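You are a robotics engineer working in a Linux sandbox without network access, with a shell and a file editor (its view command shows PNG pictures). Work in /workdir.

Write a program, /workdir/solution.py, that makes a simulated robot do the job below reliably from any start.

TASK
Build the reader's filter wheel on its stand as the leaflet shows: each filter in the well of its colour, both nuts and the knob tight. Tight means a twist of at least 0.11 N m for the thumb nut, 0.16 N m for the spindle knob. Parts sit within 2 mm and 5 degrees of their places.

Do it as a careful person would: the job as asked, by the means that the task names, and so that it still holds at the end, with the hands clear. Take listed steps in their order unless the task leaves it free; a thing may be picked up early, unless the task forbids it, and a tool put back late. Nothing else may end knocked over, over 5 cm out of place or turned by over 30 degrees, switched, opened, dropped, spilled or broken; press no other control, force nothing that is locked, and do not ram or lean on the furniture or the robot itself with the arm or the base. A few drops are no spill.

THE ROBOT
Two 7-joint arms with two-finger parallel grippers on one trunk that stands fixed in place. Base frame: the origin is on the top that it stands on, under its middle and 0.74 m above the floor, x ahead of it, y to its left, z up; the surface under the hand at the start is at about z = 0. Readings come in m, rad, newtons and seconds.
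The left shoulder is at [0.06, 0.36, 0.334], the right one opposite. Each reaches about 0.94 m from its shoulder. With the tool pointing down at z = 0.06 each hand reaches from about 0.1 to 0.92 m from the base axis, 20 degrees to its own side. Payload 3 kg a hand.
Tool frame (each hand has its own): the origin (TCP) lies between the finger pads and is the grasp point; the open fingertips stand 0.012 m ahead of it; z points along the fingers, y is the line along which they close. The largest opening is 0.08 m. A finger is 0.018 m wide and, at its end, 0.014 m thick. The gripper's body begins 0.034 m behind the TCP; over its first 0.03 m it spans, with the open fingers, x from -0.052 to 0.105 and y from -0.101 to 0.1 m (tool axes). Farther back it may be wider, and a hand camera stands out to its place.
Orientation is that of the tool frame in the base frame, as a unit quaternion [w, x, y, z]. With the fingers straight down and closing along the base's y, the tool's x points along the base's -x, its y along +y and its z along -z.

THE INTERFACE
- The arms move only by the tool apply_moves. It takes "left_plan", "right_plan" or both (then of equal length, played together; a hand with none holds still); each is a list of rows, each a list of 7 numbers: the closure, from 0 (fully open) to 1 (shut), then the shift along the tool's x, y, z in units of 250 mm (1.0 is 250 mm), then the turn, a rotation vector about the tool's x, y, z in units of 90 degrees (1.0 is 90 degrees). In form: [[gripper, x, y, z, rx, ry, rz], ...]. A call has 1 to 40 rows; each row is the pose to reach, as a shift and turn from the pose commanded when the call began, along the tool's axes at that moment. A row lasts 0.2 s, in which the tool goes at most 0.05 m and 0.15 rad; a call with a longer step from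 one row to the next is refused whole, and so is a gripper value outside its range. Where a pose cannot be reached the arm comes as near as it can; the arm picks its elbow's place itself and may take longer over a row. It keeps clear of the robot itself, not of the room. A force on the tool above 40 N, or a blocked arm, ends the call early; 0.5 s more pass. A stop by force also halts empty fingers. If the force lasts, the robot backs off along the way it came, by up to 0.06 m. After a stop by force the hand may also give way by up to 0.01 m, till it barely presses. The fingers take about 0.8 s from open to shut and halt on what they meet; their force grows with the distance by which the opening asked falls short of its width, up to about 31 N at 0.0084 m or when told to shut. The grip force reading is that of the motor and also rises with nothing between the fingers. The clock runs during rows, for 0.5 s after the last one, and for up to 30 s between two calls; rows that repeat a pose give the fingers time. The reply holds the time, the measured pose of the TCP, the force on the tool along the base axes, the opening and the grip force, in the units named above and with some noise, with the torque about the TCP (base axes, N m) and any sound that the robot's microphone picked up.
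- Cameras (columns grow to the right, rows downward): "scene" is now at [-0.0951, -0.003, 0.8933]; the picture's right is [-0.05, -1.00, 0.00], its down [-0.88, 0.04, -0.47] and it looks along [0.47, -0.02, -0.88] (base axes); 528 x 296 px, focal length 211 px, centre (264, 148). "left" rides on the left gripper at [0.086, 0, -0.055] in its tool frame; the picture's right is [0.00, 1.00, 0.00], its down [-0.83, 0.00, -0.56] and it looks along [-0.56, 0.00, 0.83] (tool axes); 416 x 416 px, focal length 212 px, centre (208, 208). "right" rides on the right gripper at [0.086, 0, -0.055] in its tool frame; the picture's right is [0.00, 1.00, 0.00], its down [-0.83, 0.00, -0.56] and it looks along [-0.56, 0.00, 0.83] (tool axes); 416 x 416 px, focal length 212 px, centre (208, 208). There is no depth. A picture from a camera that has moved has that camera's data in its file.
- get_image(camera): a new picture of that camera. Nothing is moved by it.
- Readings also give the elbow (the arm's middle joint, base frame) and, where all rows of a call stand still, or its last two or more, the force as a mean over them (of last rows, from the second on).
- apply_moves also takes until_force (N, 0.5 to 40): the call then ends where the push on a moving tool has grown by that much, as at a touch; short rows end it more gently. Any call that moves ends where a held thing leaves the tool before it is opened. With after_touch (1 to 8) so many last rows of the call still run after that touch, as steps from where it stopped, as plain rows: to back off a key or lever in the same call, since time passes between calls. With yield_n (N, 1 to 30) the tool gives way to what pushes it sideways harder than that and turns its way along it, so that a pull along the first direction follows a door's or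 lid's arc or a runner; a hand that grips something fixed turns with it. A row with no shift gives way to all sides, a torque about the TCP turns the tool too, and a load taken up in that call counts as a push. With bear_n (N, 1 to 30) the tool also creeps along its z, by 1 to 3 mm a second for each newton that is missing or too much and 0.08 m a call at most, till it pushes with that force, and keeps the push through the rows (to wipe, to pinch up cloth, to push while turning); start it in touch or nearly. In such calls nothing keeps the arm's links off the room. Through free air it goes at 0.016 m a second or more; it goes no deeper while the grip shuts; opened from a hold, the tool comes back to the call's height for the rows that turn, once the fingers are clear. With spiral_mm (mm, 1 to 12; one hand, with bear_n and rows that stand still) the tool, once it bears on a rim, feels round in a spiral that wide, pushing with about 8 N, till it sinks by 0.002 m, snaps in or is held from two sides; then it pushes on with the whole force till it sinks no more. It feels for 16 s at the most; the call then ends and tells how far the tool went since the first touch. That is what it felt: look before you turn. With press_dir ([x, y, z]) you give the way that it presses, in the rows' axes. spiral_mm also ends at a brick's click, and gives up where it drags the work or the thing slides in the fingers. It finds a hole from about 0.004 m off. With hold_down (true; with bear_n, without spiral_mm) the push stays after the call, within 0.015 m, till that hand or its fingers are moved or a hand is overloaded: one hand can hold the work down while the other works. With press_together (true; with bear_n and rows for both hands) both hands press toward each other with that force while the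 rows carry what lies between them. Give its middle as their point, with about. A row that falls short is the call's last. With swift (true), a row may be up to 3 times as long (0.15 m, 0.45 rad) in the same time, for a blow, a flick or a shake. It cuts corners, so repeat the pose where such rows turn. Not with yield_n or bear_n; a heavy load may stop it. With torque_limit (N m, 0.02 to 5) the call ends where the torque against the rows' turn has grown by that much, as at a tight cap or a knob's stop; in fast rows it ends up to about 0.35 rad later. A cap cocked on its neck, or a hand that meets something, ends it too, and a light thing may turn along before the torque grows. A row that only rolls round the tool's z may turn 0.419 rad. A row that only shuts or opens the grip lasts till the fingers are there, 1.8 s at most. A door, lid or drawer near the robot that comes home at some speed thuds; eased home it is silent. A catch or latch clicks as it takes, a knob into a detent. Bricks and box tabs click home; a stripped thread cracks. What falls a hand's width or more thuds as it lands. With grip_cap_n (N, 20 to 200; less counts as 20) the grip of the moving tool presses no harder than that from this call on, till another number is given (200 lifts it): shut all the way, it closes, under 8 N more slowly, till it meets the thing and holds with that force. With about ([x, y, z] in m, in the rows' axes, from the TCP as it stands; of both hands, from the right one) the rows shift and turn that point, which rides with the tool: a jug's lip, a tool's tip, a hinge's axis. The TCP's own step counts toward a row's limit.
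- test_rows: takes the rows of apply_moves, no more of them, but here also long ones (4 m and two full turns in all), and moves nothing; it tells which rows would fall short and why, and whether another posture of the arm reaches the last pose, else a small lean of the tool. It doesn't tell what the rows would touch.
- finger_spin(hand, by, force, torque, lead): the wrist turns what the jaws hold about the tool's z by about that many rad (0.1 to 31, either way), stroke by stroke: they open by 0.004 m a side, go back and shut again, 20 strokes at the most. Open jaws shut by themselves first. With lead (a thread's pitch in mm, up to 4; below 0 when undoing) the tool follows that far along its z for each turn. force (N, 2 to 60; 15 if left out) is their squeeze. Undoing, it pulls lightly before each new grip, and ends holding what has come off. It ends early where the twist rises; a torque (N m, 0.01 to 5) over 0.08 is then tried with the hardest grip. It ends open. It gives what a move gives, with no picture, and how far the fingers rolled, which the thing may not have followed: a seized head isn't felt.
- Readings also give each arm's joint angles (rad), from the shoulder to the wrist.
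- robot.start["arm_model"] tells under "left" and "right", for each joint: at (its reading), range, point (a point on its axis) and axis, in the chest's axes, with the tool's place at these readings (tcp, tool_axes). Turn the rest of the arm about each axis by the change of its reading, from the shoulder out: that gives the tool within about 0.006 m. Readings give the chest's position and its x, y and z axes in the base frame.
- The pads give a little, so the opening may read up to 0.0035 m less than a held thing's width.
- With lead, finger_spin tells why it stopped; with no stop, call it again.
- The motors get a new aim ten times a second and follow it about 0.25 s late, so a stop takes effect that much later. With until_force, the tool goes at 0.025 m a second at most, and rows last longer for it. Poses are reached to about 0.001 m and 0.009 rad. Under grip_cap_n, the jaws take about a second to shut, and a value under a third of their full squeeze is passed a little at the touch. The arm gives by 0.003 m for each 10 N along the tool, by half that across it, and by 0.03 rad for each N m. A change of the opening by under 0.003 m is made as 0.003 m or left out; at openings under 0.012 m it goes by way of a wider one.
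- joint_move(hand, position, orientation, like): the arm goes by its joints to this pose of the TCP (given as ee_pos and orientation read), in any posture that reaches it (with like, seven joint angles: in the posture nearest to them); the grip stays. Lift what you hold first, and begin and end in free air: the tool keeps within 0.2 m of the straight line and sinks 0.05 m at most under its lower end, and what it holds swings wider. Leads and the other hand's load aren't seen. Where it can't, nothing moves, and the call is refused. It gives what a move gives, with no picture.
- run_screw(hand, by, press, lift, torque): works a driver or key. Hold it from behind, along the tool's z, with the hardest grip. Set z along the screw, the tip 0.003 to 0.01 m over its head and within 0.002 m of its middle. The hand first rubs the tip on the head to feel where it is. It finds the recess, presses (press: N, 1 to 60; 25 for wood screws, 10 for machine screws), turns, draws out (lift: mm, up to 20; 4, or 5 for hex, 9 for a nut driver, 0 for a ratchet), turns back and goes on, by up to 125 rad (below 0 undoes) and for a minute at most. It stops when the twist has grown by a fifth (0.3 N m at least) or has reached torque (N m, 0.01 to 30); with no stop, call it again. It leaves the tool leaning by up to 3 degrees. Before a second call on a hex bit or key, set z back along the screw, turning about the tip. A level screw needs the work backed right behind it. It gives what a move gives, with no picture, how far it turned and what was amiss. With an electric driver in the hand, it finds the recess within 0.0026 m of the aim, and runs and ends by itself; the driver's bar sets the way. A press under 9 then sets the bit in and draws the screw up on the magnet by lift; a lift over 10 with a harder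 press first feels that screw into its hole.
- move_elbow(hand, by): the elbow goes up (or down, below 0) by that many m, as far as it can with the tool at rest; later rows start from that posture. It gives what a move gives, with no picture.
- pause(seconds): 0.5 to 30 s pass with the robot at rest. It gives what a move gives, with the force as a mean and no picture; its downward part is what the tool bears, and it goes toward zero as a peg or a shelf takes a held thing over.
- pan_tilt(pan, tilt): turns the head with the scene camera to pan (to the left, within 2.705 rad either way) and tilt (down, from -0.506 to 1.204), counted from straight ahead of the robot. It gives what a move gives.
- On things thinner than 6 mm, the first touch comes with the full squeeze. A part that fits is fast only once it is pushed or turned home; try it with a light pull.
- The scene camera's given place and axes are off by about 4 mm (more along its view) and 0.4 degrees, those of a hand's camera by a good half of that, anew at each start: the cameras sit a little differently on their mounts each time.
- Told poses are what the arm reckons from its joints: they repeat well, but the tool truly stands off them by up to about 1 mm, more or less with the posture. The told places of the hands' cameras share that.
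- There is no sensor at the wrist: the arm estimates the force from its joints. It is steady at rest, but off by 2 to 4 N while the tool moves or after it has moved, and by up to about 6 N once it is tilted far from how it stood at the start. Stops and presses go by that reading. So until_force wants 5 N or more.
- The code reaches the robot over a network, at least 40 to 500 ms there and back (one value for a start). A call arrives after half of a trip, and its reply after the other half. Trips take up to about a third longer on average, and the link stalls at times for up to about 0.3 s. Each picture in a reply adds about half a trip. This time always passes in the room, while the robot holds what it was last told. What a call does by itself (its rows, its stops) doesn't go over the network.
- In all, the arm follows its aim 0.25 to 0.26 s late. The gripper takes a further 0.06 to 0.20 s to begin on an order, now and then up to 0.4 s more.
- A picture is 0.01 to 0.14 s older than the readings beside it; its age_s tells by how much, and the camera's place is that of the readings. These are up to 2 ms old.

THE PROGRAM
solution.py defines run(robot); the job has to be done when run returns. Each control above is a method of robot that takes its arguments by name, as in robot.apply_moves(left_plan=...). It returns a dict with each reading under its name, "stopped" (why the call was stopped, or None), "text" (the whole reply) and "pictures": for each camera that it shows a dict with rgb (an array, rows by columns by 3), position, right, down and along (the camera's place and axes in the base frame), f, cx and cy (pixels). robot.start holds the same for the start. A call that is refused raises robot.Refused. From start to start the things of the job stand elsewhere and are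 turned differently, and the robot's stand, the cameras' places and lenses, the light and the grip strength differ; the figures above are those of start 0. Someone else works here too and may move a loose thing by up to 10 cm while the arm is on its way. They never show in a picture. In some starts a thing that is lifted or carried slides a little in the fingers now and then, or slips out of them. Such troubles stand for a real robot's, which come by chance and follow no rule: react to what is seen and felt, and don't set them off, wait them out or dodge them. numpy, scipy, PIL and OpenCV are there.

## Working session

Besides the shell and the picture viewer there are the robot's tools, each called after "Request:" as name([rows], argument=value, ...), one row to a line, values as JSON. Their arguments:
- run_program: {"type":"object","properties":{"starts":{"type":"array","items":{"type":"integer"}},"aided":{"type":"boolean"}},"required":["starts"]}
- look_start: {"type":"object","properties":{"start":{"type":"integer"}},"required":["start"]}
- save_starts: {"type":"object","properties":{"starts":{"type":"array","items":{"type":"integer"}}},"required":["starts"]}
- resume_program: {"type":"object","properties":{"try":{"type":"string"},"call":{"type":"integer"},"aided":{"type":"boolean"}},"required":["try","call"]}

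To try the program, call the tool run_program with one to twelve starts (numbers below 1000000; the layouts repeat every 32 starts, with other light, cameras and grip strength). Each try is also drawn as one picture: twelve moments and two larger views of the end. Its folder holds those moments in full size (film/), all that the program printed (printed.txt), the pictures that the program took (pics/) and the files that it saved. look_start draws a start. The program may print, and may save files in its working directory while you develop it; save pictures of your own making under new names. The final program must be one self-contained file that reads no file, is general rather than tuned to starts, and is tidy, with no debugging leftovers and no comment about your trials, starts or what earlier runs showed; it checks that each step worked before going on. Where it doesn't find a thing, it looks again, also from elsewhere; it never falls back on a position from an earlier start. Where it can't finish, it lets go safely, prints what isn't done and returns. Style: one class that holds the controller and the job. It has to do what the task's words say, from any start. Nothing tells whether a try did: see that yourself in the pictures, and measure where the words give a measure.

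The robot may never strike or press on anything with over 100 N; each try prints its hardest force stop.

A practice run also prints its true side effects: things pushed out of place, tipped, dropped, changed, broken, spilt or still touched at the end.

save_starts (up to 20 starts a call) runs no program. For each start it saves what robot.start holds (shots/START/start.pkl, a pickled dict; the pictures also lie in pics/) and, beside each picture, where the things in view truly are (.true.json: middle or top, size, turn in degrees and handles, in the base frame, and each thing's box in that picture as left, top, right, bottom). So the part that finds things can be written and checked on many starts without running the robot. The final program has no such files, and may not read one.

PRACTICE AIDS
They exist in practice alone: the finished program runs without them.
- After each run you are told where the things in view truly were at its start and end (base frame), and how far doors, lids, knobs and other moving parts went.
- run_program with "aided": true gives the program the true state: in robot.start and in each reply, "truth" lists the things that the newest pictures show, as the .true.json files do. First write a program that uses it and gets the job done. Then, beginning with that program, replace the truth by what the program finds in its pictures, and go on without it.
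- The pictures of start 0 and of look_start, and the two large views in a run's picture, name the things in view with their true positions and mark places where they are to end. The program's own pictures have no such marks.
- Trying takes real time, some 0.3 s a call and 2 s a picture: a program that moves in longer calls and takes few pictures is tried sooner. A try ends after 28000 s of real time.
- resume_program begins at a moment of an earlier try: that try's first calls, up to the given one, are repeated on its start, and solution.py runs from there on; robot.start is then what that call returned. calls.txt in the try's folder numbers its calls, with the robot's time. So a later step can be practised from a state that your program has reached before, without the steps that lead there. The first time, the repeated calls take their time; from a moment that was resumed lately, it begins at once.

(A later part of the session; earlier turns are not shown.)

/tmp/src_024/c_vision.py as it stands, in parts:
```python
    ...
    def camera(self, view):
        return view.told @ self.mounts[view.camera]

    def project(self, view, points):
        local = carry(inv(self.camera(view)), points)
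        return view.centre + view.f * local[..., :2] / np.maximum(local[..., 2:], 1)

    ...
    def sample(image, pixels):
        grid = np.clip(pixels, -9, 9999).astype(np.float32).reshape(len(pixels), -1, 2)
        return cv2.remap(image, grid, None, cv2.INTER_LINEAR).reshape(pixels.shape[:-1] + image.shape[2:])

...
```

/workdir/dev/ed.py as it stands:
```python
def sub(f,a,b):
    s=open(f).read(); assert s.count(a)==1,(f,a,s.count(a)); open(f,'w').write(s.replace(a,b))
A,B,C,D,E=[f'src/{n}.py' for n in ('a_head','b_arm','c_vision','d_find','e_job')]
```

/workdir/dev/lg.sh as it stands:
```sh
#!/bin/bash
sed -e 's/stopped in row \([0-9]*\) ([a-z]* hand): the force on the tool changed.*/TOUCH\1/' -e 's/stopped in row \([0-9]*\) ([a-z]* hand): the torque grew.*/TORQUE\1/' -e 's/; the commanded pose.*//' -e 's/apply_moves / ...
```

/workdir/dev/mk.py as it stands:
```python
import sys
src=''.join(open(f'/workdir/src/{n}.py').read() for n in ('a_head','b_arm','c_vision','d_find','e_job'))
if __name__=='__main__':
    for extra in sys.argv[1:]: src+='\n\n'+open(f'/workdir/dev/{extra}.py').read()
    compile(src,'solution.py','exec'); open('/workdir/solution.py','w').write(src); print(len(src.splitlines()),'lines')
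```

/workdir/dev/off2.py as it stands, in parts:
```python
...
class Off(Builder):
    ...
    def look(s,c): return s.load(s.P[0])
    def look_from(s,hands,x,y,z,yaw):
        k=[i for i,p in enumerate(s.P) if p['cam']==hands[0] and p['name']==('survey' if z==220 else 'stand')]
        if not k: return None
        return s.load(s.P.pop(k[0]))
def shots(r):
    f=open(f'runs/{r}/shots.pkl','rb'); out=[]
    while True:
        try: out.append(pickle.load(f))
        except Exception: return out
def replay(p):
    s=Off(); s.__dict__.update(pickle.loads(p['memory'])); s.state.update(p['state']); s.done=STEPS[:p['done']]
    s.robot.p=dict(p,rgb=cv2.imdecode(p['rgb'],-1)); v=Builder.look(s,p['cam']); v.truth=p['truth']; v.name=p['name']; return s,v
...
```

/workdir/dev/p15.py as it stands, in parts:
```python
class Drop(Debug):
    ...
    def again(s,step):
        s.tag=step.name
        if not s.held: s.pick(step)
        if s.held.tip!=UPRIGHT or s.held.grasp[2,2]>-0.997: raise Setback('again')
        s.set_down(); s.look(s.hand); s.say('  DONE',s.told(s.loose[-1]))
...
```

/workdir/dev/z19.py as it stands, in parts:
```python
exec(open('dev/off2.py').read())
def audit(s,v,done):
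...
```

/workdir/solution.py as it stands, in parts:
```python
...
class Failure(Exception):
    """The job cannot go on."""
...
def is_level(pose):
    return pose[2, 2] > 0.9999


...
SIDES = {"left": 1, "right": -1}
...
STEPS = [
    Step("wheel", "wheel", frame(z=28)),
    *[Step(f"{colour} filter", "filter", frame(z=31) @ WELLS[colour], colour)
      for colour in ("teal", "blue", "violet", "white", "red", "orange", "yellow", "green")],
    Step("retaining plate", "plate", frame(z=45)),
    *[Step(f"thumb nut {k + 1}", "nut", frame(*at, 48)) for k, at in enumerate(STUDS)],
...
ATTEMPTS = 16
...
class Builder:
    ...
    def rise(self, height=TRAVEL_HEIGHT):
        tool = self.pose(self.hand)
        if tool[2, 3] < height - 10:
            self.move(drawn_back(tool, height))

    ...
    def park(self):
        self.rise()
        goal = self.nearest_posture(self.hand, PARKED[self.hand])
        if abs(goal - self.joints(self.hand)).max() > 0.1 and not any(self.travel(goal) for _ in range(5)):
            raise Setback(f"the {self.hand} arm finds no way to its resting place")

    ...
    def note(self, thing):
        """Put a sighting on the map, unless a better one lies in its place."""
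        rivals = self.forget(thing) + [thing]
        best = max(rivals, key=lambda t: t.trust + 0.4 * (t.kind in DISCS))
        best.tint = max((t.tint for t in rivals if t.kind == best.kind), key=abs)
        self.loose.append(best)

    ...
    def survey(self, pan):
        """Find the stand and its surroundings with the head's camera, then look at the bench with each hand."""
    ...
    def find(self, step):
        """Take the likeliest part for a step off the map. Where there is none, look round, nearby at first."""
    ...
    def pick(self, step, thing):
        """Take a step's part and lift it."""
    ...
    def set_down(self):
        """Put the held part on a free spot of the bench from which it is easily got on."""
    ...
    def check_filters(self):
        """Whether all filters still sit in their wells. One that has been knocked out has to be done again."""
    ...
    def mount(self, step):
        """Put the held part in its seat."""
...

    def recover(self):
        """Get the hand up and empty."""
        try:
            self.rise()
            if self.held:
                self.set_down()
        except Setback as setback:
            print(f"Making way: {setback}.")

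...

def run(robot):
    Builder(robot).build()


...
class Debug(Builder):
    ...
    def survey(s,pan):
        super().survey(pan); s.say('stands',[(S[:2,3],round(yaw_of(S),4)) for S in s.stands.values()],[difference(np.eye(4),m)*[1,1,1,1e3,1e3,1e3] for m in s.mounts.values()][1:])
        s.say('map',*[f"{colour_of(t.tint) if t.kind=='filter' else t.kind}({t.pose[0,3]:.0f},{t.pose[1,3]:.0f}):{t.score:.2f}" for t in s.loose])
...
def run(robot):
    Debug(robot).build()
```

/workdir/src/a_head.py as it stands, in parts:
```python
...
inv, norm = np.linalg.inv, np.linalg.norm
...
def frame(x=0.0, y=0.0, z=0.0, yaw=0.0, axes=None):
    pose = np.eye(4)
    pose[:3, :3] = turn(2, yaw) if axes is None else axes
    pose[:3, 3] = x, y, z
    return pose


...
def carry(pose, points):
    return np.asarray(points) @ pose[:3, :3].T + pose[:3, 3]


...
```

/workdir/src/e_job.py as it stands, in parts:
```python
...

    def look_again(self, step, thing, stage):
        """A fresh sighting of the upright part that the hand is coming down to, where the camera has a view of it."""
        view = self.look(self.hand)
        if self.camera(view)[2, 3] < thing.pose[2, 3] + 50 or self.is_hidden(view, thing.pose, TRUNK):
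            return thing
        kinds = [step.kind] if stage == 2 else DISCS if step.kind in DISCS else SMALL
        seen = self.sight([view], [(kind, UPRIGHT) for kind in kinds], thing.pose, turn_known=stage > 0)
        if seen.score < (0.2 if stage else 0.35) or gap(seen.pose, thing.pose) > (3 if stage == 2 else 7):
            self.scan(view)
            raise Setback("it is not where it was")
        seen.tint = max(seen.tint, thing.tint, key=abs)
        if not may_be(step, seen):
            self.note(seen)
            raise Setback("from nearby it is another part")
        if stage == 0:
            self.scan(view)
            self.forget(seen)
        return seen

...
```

View /workdir/runs/026_start18/film.png

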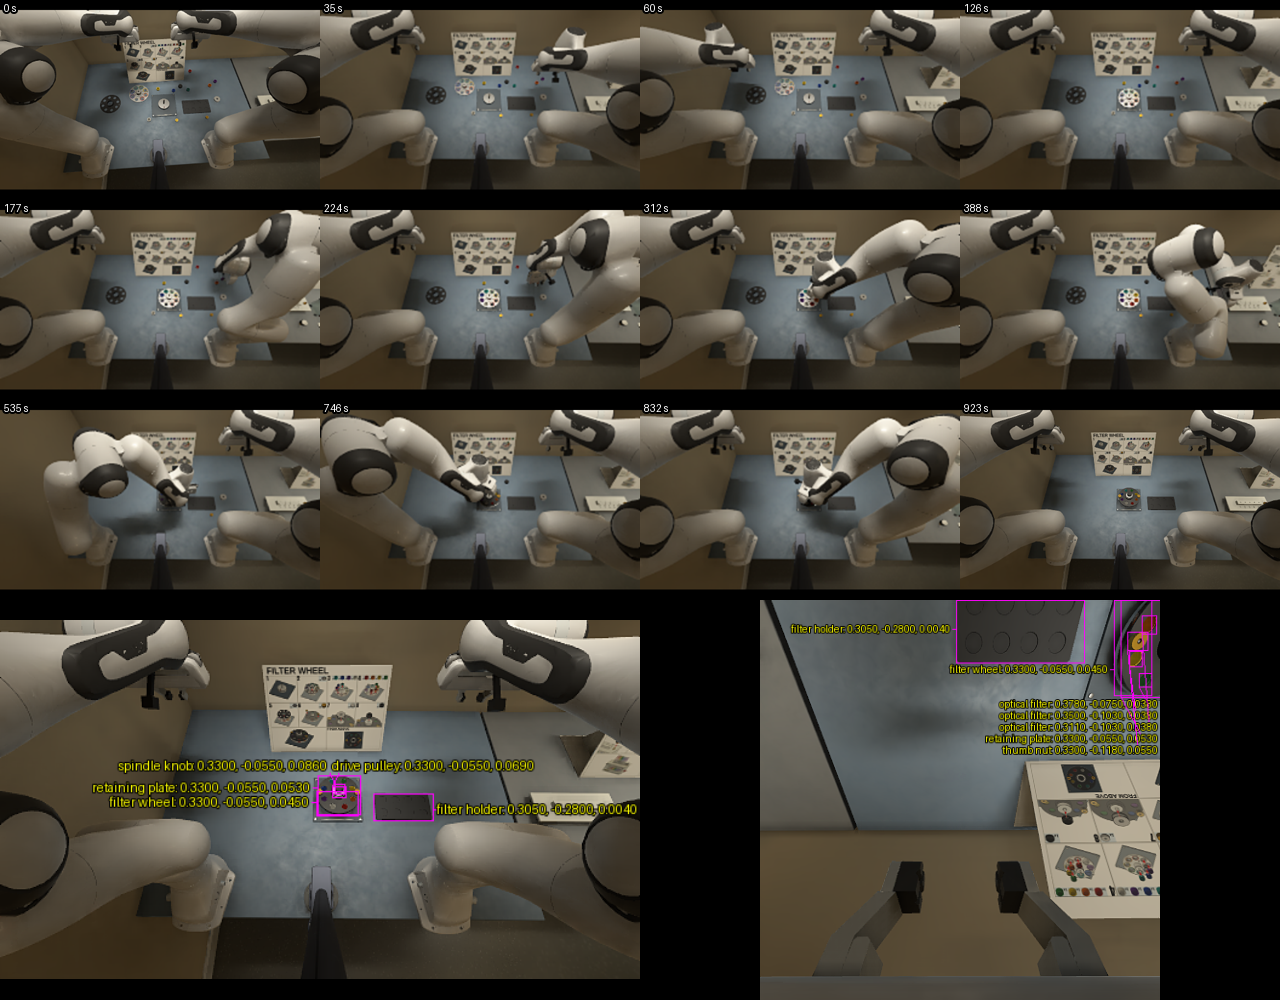

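```bash
cd /workdir; bash dev/lg.sh 026_start42 200 | sed -n '/== retaining plate/,/== thumb nut 1/p' | head -40;  bash dev/lg.sh 026_start42 400 | grep map; bash dev/lg.sh 026_start19 200 | sed -n '/== blue/,/== violet/p' | head -12
```

```text
[240 336] == retaining plate
[243 341] reach left [497.26 403.14 17.5 ] yaw 0.65 lean -0.00 tip 0 True w 48 op 62 [-0.13 0.07 0.03 2.6 0.01 0.47 0.55]
[244 341] sight plate 0 white 0.00/0 [497.29 403.27] yaw -157.8 score 0.79 tcp [497. 403.7 130. ]
[246 344] sight wheel 0 white 0.00/0 [501.01 397.07] yaw -151.0 score 0.09 tcp [497.6 403.5 41.4]
retaining plate: it is not where it was; trying again.
[247 346] == retaining plate
[249 348] reach left [557.52 430.79 17.5 ] yaw 1.69 lean -0.00 tip 0 True w 48 op 62 [-0.12 0.21 -0.02 2.39 0.02 0.53 1.54]
[250 348] sight plate 0 white 0.00/0 [564.39 433.35] yaw -157.3 score 0.83 tcp [557.4 431.1 130.1]
retaining plate: it is not where it was; trying again.
[250 348] == retaining plate
[252 351] reach left [564.39 433.35 17.5 ] yaw 1.44 lean -0.00 tip 0 True w 48 op 62 [-0.15 0.23 0.01 2.37 0. 0.55 1.29]
[253 351] sight plate 0 white 0.00/0 [564.48 433.29] yaw 22.6 score 0.81 tcp [564. 433.5 129.5]
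[255 354] sight plate 0 white 0.00/0 [564.46 433.79] yaw 22.5 score 0.64 tcp [565.1 433.5 41.3]
[256 356] {uf} [564.6 433.1 18.4] F [0.7, 0.6, 1.3] T -0.08 w 0.0617 | 
[257 356] sight plate 0 white 0.00/0 [564.46 433.64] yaw 22.6 score 0.57 tcp [564.6 433.1 18.4]
[264 366] grasp [-0.55 0. 18.4 ] w 47.5 [-1.06 0.57 0. ] [-0. 0. -0.51] 0.68 [-0.82 0.56 -0.71] [ 0.07 -0.09 -0.19] 0.73
[264 366] assembly [ 0.18 0.16 -0.27]
[265 367] insert [330.08 45.24 62.69] now [ 0.29 0.53 -20.5 1.24 -4.15 2.8 ]
[266 369] {uf} [330.3 45. 63.2] F [0.7, -0.7, 2.2] T 0.0 w 0.0478 | 
[269 372] assembly [-0.33 -0.03 -0.4 ]
[269 372] seat [0. 0. 1.] 0.72
[269 372] == thumb nut 1
[39 57] map teal(349,-363):0.84 white(144,-275):0.78 nut(405,-260):0.85 green(407,-145):0.93 nut(456,-97):0.90 pulley(480,-32):0.96 knob(130,-109):0.77 blue(231,-47):0.91 wheel(241,274):0.80 violet(163,77):0.92 yellow(168,-21):0.87 orange(375,169):0.93 red(496,117):0.94 plate(497,403):0.87
[76 136] == blue filter
[78 138] reach right [406.66 -70.88 19.5 ] yaw 1.83 lean -0.00 tip 0 True w 25 op 39 [ 0.76 0.1 -0.06 2.57 0.01 0.48 -1.15]
[79 138] sight filter 0 blue 0.27/-136 [409.12 -70.9 ] yaw -0.0 score 0.77 tcp [406.2 -71.2 130.3]
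[81 142] sight knob 0 white 0.05/-174 [404.16 -66.78] yaw -0.0 score 0.18 tcp [409.6 -70.8 43.6]
blue filter: it is not where it was; trying again.
[82 144] == blue filter
[84 147] reach right [ 432.09 -152.97 19.5 ] yaw 3.14 lean 0.00 tip 0 True w 25 op 39 [ 0.44 0.04 0.07 2.65 -0.01 0.45 -2.63]
[85 147] sight filter 0 blue 0.32/-136 [ 432.39 -152.74] yaw 0.0 score 0.79 tcp [ 431.9 -152.8 130.2]
[87 151] sight filter 0 blue 0.35/-132 [ 432.17 -153.14] yaw -0.0 score 0.79 tcp [ 432.6 -153. 43.3]
[88 153] {uf} [ 432.1 -153.2 19.3] F [0.9, -0.7, 1.1] T 0.26 w 0.0389 | 
[89 153] sight filter 0 blue 0.35/-132 [ 431.68 -152.92] yaw 0.0 score 0.75 tcp [ 432.1 -153.2 19.3]
[95 160] grasp [-0.42 0. 19.3 ] w 23.8 [-0. -0.1 -0. ] [0. 0. 0.] 0.77 [ 0.65 -0.03 -0.27] [ 0.11 1.29 -0.01] 0.78
```

```bash
cd /workdir; ls v | head -80 | tr '\n' ' '; cat > dev/z21.py <<'EOF'
exec(open('dev/off2.py').read())
# rectified top views of the plate from several runs
ims=[]
for r in ('026_start42','026_start17','026_start32','026_start16'):
    P=[p for p in shots(r) if p['tag']=='retaining plate' and p['name']=='look_again']
    p=[p for p in P if p['state'][p['cam']+'_ee_pos'][2]>.12][-1]
    s,v=replay(p); t=[t for t in p['truth'] if t['name']=='retaining plate'][0]
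    pose=frame(*np.array(t['centre'][:2])*1000,0,np.radians(t['yaw']))
    g=np.arange(-80,80,.33); G=np.stack(np.meshgrid(g,g,3,indexing='ij'),-1)[:,:,0]
    im=s.sample(v.rgb,s.project(v,carry(pose,G))); ims.append(np.clip(255*(im/np.percentile(im,99))**.7,0,255).astype(np.uint8))
cv2.imwrite('v/a.png',np.vstack([np.hstack(ims[:2]),np.hstack(ims[2:])])[...,::-1])
EOF
python3 dev/z21.py
```

```text
a.png b.png c.png d.png probe.png s0.png s5.png scenes.png sh.png y1.png y2.png y3.png y4.png z5.png z8.png 
```

View /workdir/v/a.png

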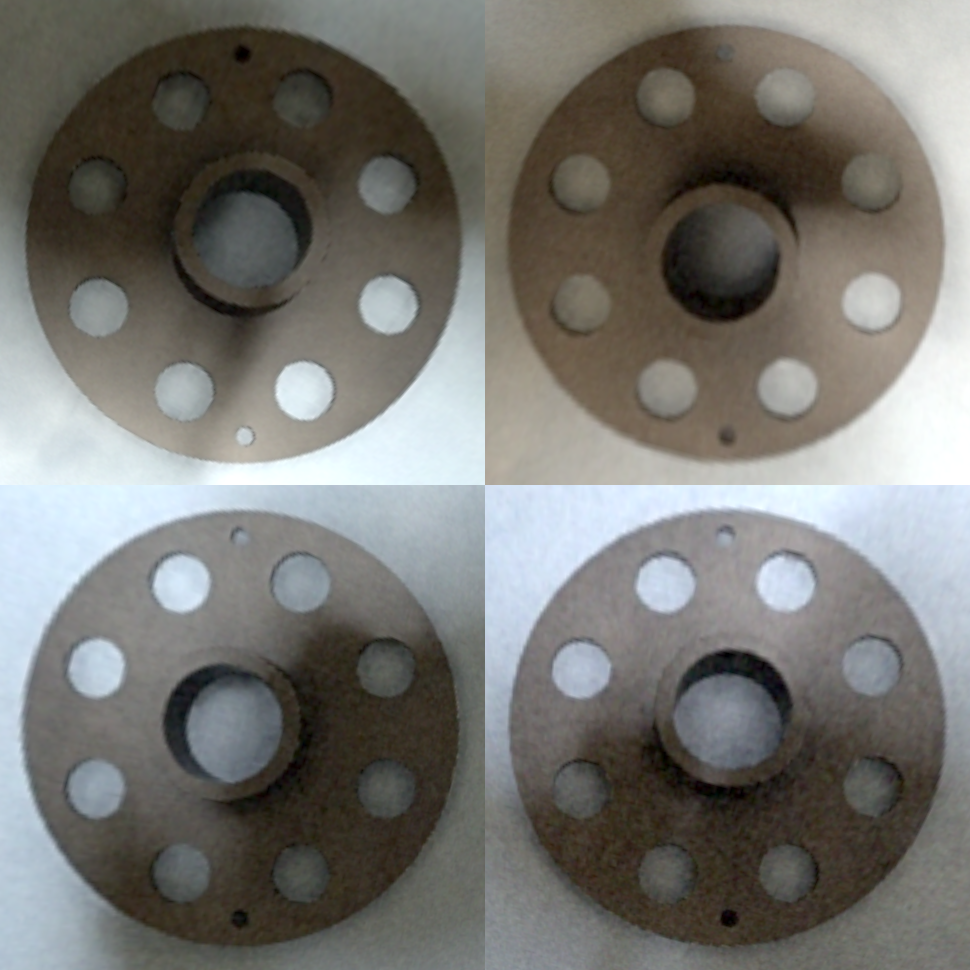

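```bash
cd /workdir; cat > dev/z22.py <<'EOF'
exec(open('dev/off2.py').read())
ims=[]
for r in sys.argv[1:]:
    P=[p for p in shots(r) if p['cam']!='scene']
    t=[t for p in P for t in p['truth'] or [] if t['name']=='leaflet'][0]
    s,_=replay(P[-1]); slope=inv(s.room[0][0])@frame(-85,0,-(302-100)/2)
    G=np.stack(np.meshgrid(0,np.arange(215,-215,-.45),np.arange(300,0,-.45),indexing='ij'),-1)[0].transpose(1,0,2)
    W=carry(slope,G+(5,0,0)); best=np.zeros(G.shape[:2]); out=np.zeros(G.shape)
    for p in P:
        if p['name'] not in('look_from','look_again') : continue
        if pickle.loads(p['memory'])['held']: continue
        s2,v=replay(p); s2.mounts=s.mounts; eye=s2.camera(v)[:3,3]; d=W-eye; dist=norm(d,axis=2)
        px=s2.project(v,W); q=(d@slope[:3,0])/dist**2*(s2.sample(v.free,px)>.99)*((d@s2.camera(v)[:3,2])>20)
        im=s2.sample(v.rgb,px); m=q>best; out[m]=im[m]/np.percentile(im[q>0],90) if m.any() else 0; best=np.maximum(best,q)
    ims.append(np.clip(230*out,0,255).astype(np.uint8))
cv2.imwrite('v/a.png',np.vstack([np.hstack(ims[:2]),np.hstack(ims[2:])])[...,::-1])
EOF
python3 dev/z22.py 026_start16 026_start17 026_start18 026_start19
```

```text
(no output)
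```

View /workdir/v/a.png

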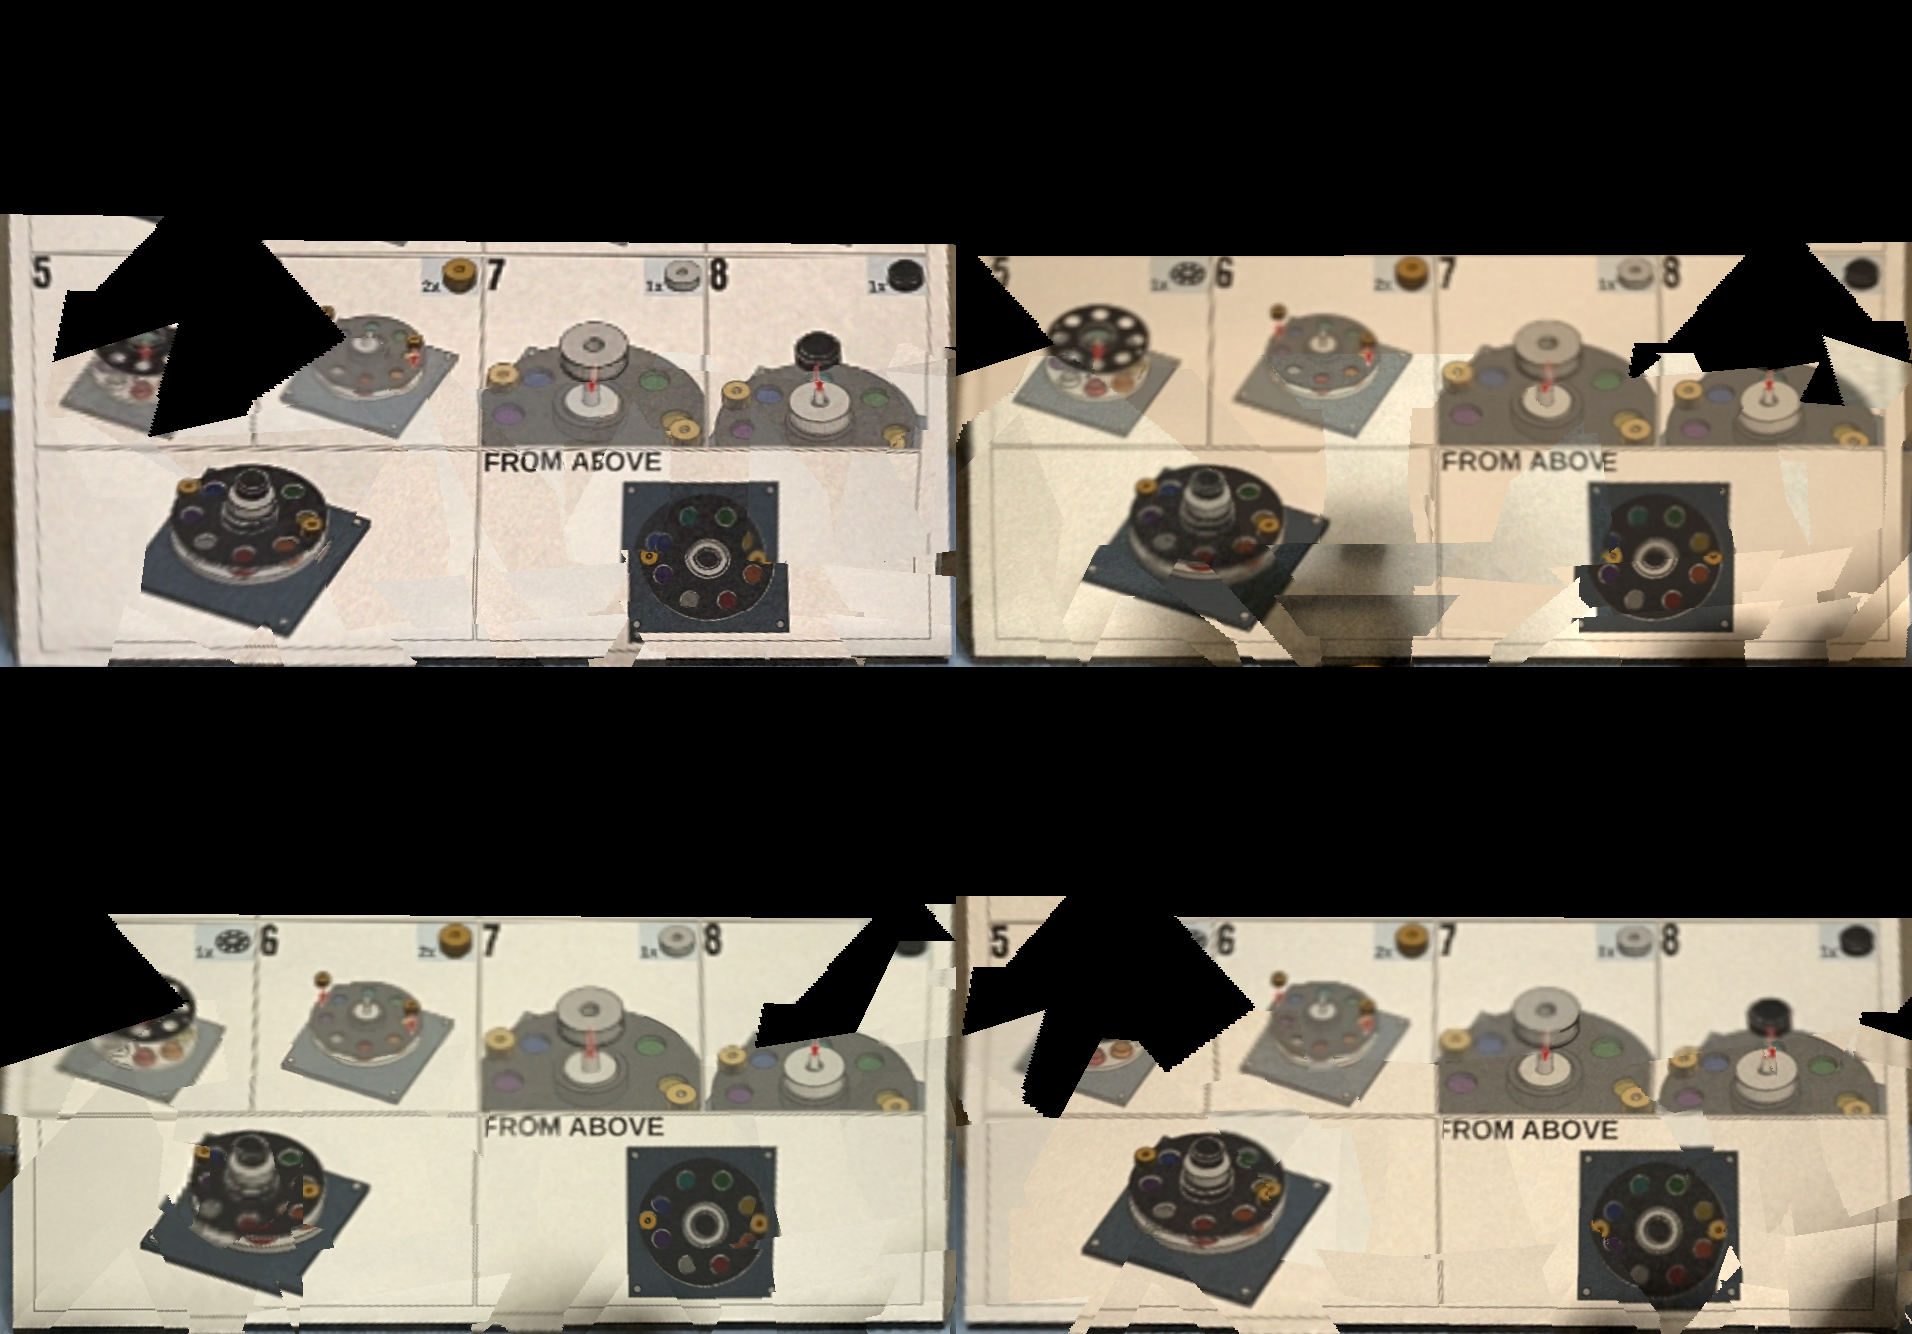

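```bash
cd /workdir; cp -r src /tmp/src_026; cat > /tmp/e7.py <<'EOF'
exec(open('dev/ed.py').read())
s=open(E).read()
i=s.index('    def recover(self):'); j=s.index('def run(robot):')
s=s[:i]+'''    def empty_hand(self):
        self.rise()
        if self.held:
            self.set_down()

    def persist(self, name, action):
        """Do something, beginning again with an empty hand after each setback."""
        for self.attempt in range(ATTEMPTS):
            try:
                self.empty_hand()
                return action()
            except (Setback, self.robot.Refused) as setback:
                print(f"{name}: {setback}; trying again.")
        raise Failure(f"{name} failed {ATTEMPTS} times")

    def prepare(self):
        """Get both arms out of the way, and look at the bench."""
        for self.hand in SIDES:
            self.rise(370)
        for self.hand in sorted(SIDES, key=lambda hand: SIDES[hand] * self.pose(hand)[1, 3]):
            self.park()
        self.survey(pan=0.25 * (0, 1, -1)[self.attempt % 3])

    def assemble(self, step):
        """Do a step. The plate has to wait if it would cover a filter that is no longer in its seat."""
        thing = self.find(step)
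        on_bench = is_level(thing.pose) and thing.pose[2, 3] < 10
        if step.kind == "plate" and on_bench and self.shaken and not self.check_filters():
            self.note(thing)
            return
        self.pick(step, thing)
        self.mount(step)
        self.done.append(step)

    def pending(self):
        return [step for step in STEPS if step not in self.done]

    def build(self):
        try:
            self.persist("survey", self.prepare)
            while self.pending():
                step = self.pending()[0]
                self.persist(step.name, lambda: self.assemble(step))
            print("The filter wheel is built.")
        except Failure as failure:
            print(f"Stopped: {failure}. Not done: {', '.join(step.name for step in self.pending())}.")
        try:
            self.persist("parking", self.park)
        except Failure as failure:
            print(f"The {self.hand} hand is not parked: {failure}.")


'''+s[j:]
open(E,'w').write(s)
EOF
python3 /tmp/e7.py; python3 dev/mk.py; sed -n '/def sight_askew/,/def rivals/p;/def hunt/,/def look_from/p;/def find/,/def grips/p' solution.py
```

```text
1379 lines
    def sight_askew(self, views, kind, guess):
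        """The best fit near a pose for a part that may be propped up at a slant."""
        part, small = PARTS[kind], kind in SMALL
        shape = shape_of(kind, SIDEWAYS) if small else Shape(SHAPES[kind].solids[:2])
        shape = shape._replace(lie=frame(z=-part.top / 2))
        tilts = YAWS[1:12 if part.pitch else 7] if small else np.arange(0.05, 1, 0.15)
        poses = [frame(*carry(guess, (0, 0, part.top / 2)), axes=turn(2, yaw) @ turn(1, tilt))
                 for tilt in tilts for yaw in YAWS[::2]]
        grid = np.mgrid[-7:8, -7:8, :8].reshape(3, -1).T
        shifts = 3 * grid if small else grid * (6, 6, 9) - (0, 0, 27)
        scores = np.array([sum(self.match(view, shape, pose, shifts, 2.0) for view in views) for pose in poses])
        things = []
        for k in scores.max(1).argsort()[-5:]:
            pose = self.fit(views, shape, frame(*shifts[scores[k].argmax()]) @ poses[k], (5, 5, 5, 0.15, 0.15, 0), 5)
            tilt = np.arccos(np.clip(pose[2, 2], -1, 1))
            tip = round(tilt / (np.pi / 2)) if small else UPRIGHT
            slant = tilt - tip * np.pi / 2
            slant *= abs(slant) > (0.12 if small else 0.025)
            middle = frame(*pose[:3, 3], axes=turn(2, np.arctan2(pose[1, 2], pose[0, 2])) @ turn(1, slant))
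            place = middle @ frame(z=-(part.radius if tip == SIDEWAYS else part.top / 2))
            things.append(self.sight(views, [(kind, tip)], place, 2))
        return max(things, key=lambda thing: thing.score)

    def rivals(self, thing):
    def hunt(self, view, step):
        """What in a picture may be a step's part after a fall, on the bench or on the assembly."""
        r, small, deck = PARTS[step.kind].radius, step.kind in SMALL, 36 if step.kind == "filter" else 48
        radii, middle = ((0.6 * r, 0.8 * r, r), r) if small else ((r,), 8)
        seats = [self.assembly() @ done.seat for done in self.done if done.kind == step.kind]
        on_deck = [frame(x, y, deck) for x, y in self.circles(view, radii, deck + middle, small)]
        places = [p for p in on_deck if gap(p, self.assembly()) < 72 and all(gap(p, seat) > r for seat in seats)]
        places += self.spots(view, radii, middle, small)
        if not small:
            return [thing for thing in (self.sight_askew([view], step.kind, p) for p in places) if thing.score > 0.4]
        colours = ("orange", "yellow") if step.kind == "nut" else (step.colour or "white",)
        things = [self.sight([view], fallen_forms(step.kind), place, 10) for place in places]
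        return [thing for thing in things
                if colour_of(thing.tint) in colours and thing.score > 0.38
                and ("white" not in colours or self.weakest_side(view, thing) > 0.25)
                and clearance(np.array([(*thing.pose[:2, 3], 9, 7)]), TRUNK) > 0
                and all(rival.trust < thing.trust for rival in self.rivals(thing))]

    def look_round(self, kind, pose):
        """Pictures of a part from up to four sides, from as low down as the hands get."""
        views, low = [], 2 * PARTS[kind].radius + 16
        for yaw in YAWS[::6]:
            for z, leans in ((low, (-0.3, 0)), (70, (-0.3, 0, 0.5)), (110, (-0.5, 0, 0.5, 0.9))):
                tools = [frame(*pose[:3, 3]) @ pointing_down(0, 0, max(z, low), yaw + swing, lean)
                         for swing in (-0.5, 0, 0.5) for lean in leans]
                tool = self.go_over(dict.fromkeys(SIDES, tools), 60, max(TRAVEL_HEIGHT, tools[0][2, 3]))
                if tool is not None:
                    self.opening[self.hand] = 60
                    self.move(tool)
                    views.append(self.look(self.hand))
                    self.rise()
                    break
        return [view for view in views if not self.is_hidden(view, pose, TRUNK)]

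    def inspect(self, step, thing):
        """Look closely at what may be a fallen part. Returns how that lies, or None if it isn't there."""
        views = self.look_round(step.kind, thing.pose)
        if not views:
            return thing
        seen = self.sight_askew(views, step.kind, thing.pose)
        if step.kind in SMALL:
            forms = fallen_forms(step.kind) + [(kind, UPRIGHT) for kind in SMALL if kind != step.kind]
            guess = frame(*thing.pose[:3, 3], yaw_of(thing.pose))
            level = max((self.sight(views, forms, frame(z=z) @ guess, 14) for z in (0, -4, 4)), key=lambda t: t.score)
            seen = seen if seen.score > max(level.score + 0.1, 0.45) else level
        if not may_be(step, seen) or seen.score < (0.4 if colour_of(seen.tint) == "white" else 0.25):
            if seen.score > 0.58:
                self.note(seen)
            return None
        floor = self.floor_at(*seen.pose[:2, 3])
        if is_level(seen.pose) and seen.pose[2, 3] < floor + 4:
            seen.pose[2, 3] = floor
        if step.kind == "filter" and seen.tip == UPRIGHT:
            seen.tip = INVERTED if sum(self.label_side(view, seen.pose) for view in views) < 0 else UPRIGHT
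        # Where both ends look alike, the top is taken to be where it was thought to be.
        if seen.tip == SIDEWAYS and not PARTS[step.kind].pitch and seen.pose[:2, 0] @ thing.pose[:2, 0] < 0:
            seen.pose = seen.pose @ frame(yaw=np.pi)
        return seen

    def look_from(self, hands, x, y, z, yaw):
    def find(self, step):
        """Take the likeliest part for a step off the map. Where there is none, look round, nearby at first."""
        tool, key = self.pose(self.hand), (step.kind, step.colour)
        places = [(*tool[:2, 3], yaw_of(tool) + swing) for swing in (0, np.pi)]
        places += sorted(sum(FIRST_VIEWS.values(), MORE_VIEWS), key=lambda place: norm(place[:2] - tool[:2, 3]))
        fallen, suspects = key in self.fallen, []
        while True:
            likely = [t for t in self.loose + suspects
                      if may_be(step, t) and sum(doubt for pose, doubt in self.doubts if gap(t.pose, pose) < 10) < 1]
            if likely:
                thing = max(likely, key=lambda t: t.trust)
                self.forget(thing)
                if not fallen:
                    return thing
                seen = self.inspect(step, thing)
                self.doubts.append((thing.pose, 0.5 if seen else 1))
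                if seen:
                    return seen
            elif places:
                x, y, yaw = places.pop(0)
                view = self.look_from(SIDES, x, y, 220, yaw)
                if view:
                    self.scan(view)
                    suspects += self.hunt(view, step) if fallen else []
            else:
                self.doubts = []
                self.fallen.add(key)
                self.searches[key] += 1
                raise (Setback if self.searches[key] < 3 else Failure)(f"the {step.name} is nowhere to be seen")

    # ---------------------------------------------------------------- handling

    def grips(self, step, tip):
```

```bash
cd /workdir; python3 dev/mk.py; grep -nE "Debug|truth|pickle|open\(" solution.py; md5sum solution.py; cp solution.py /tmp/final_027.py
```

```text
1379 lines
c86bbd68a9e35edadbeb7c00210bfccf  solution.py
```

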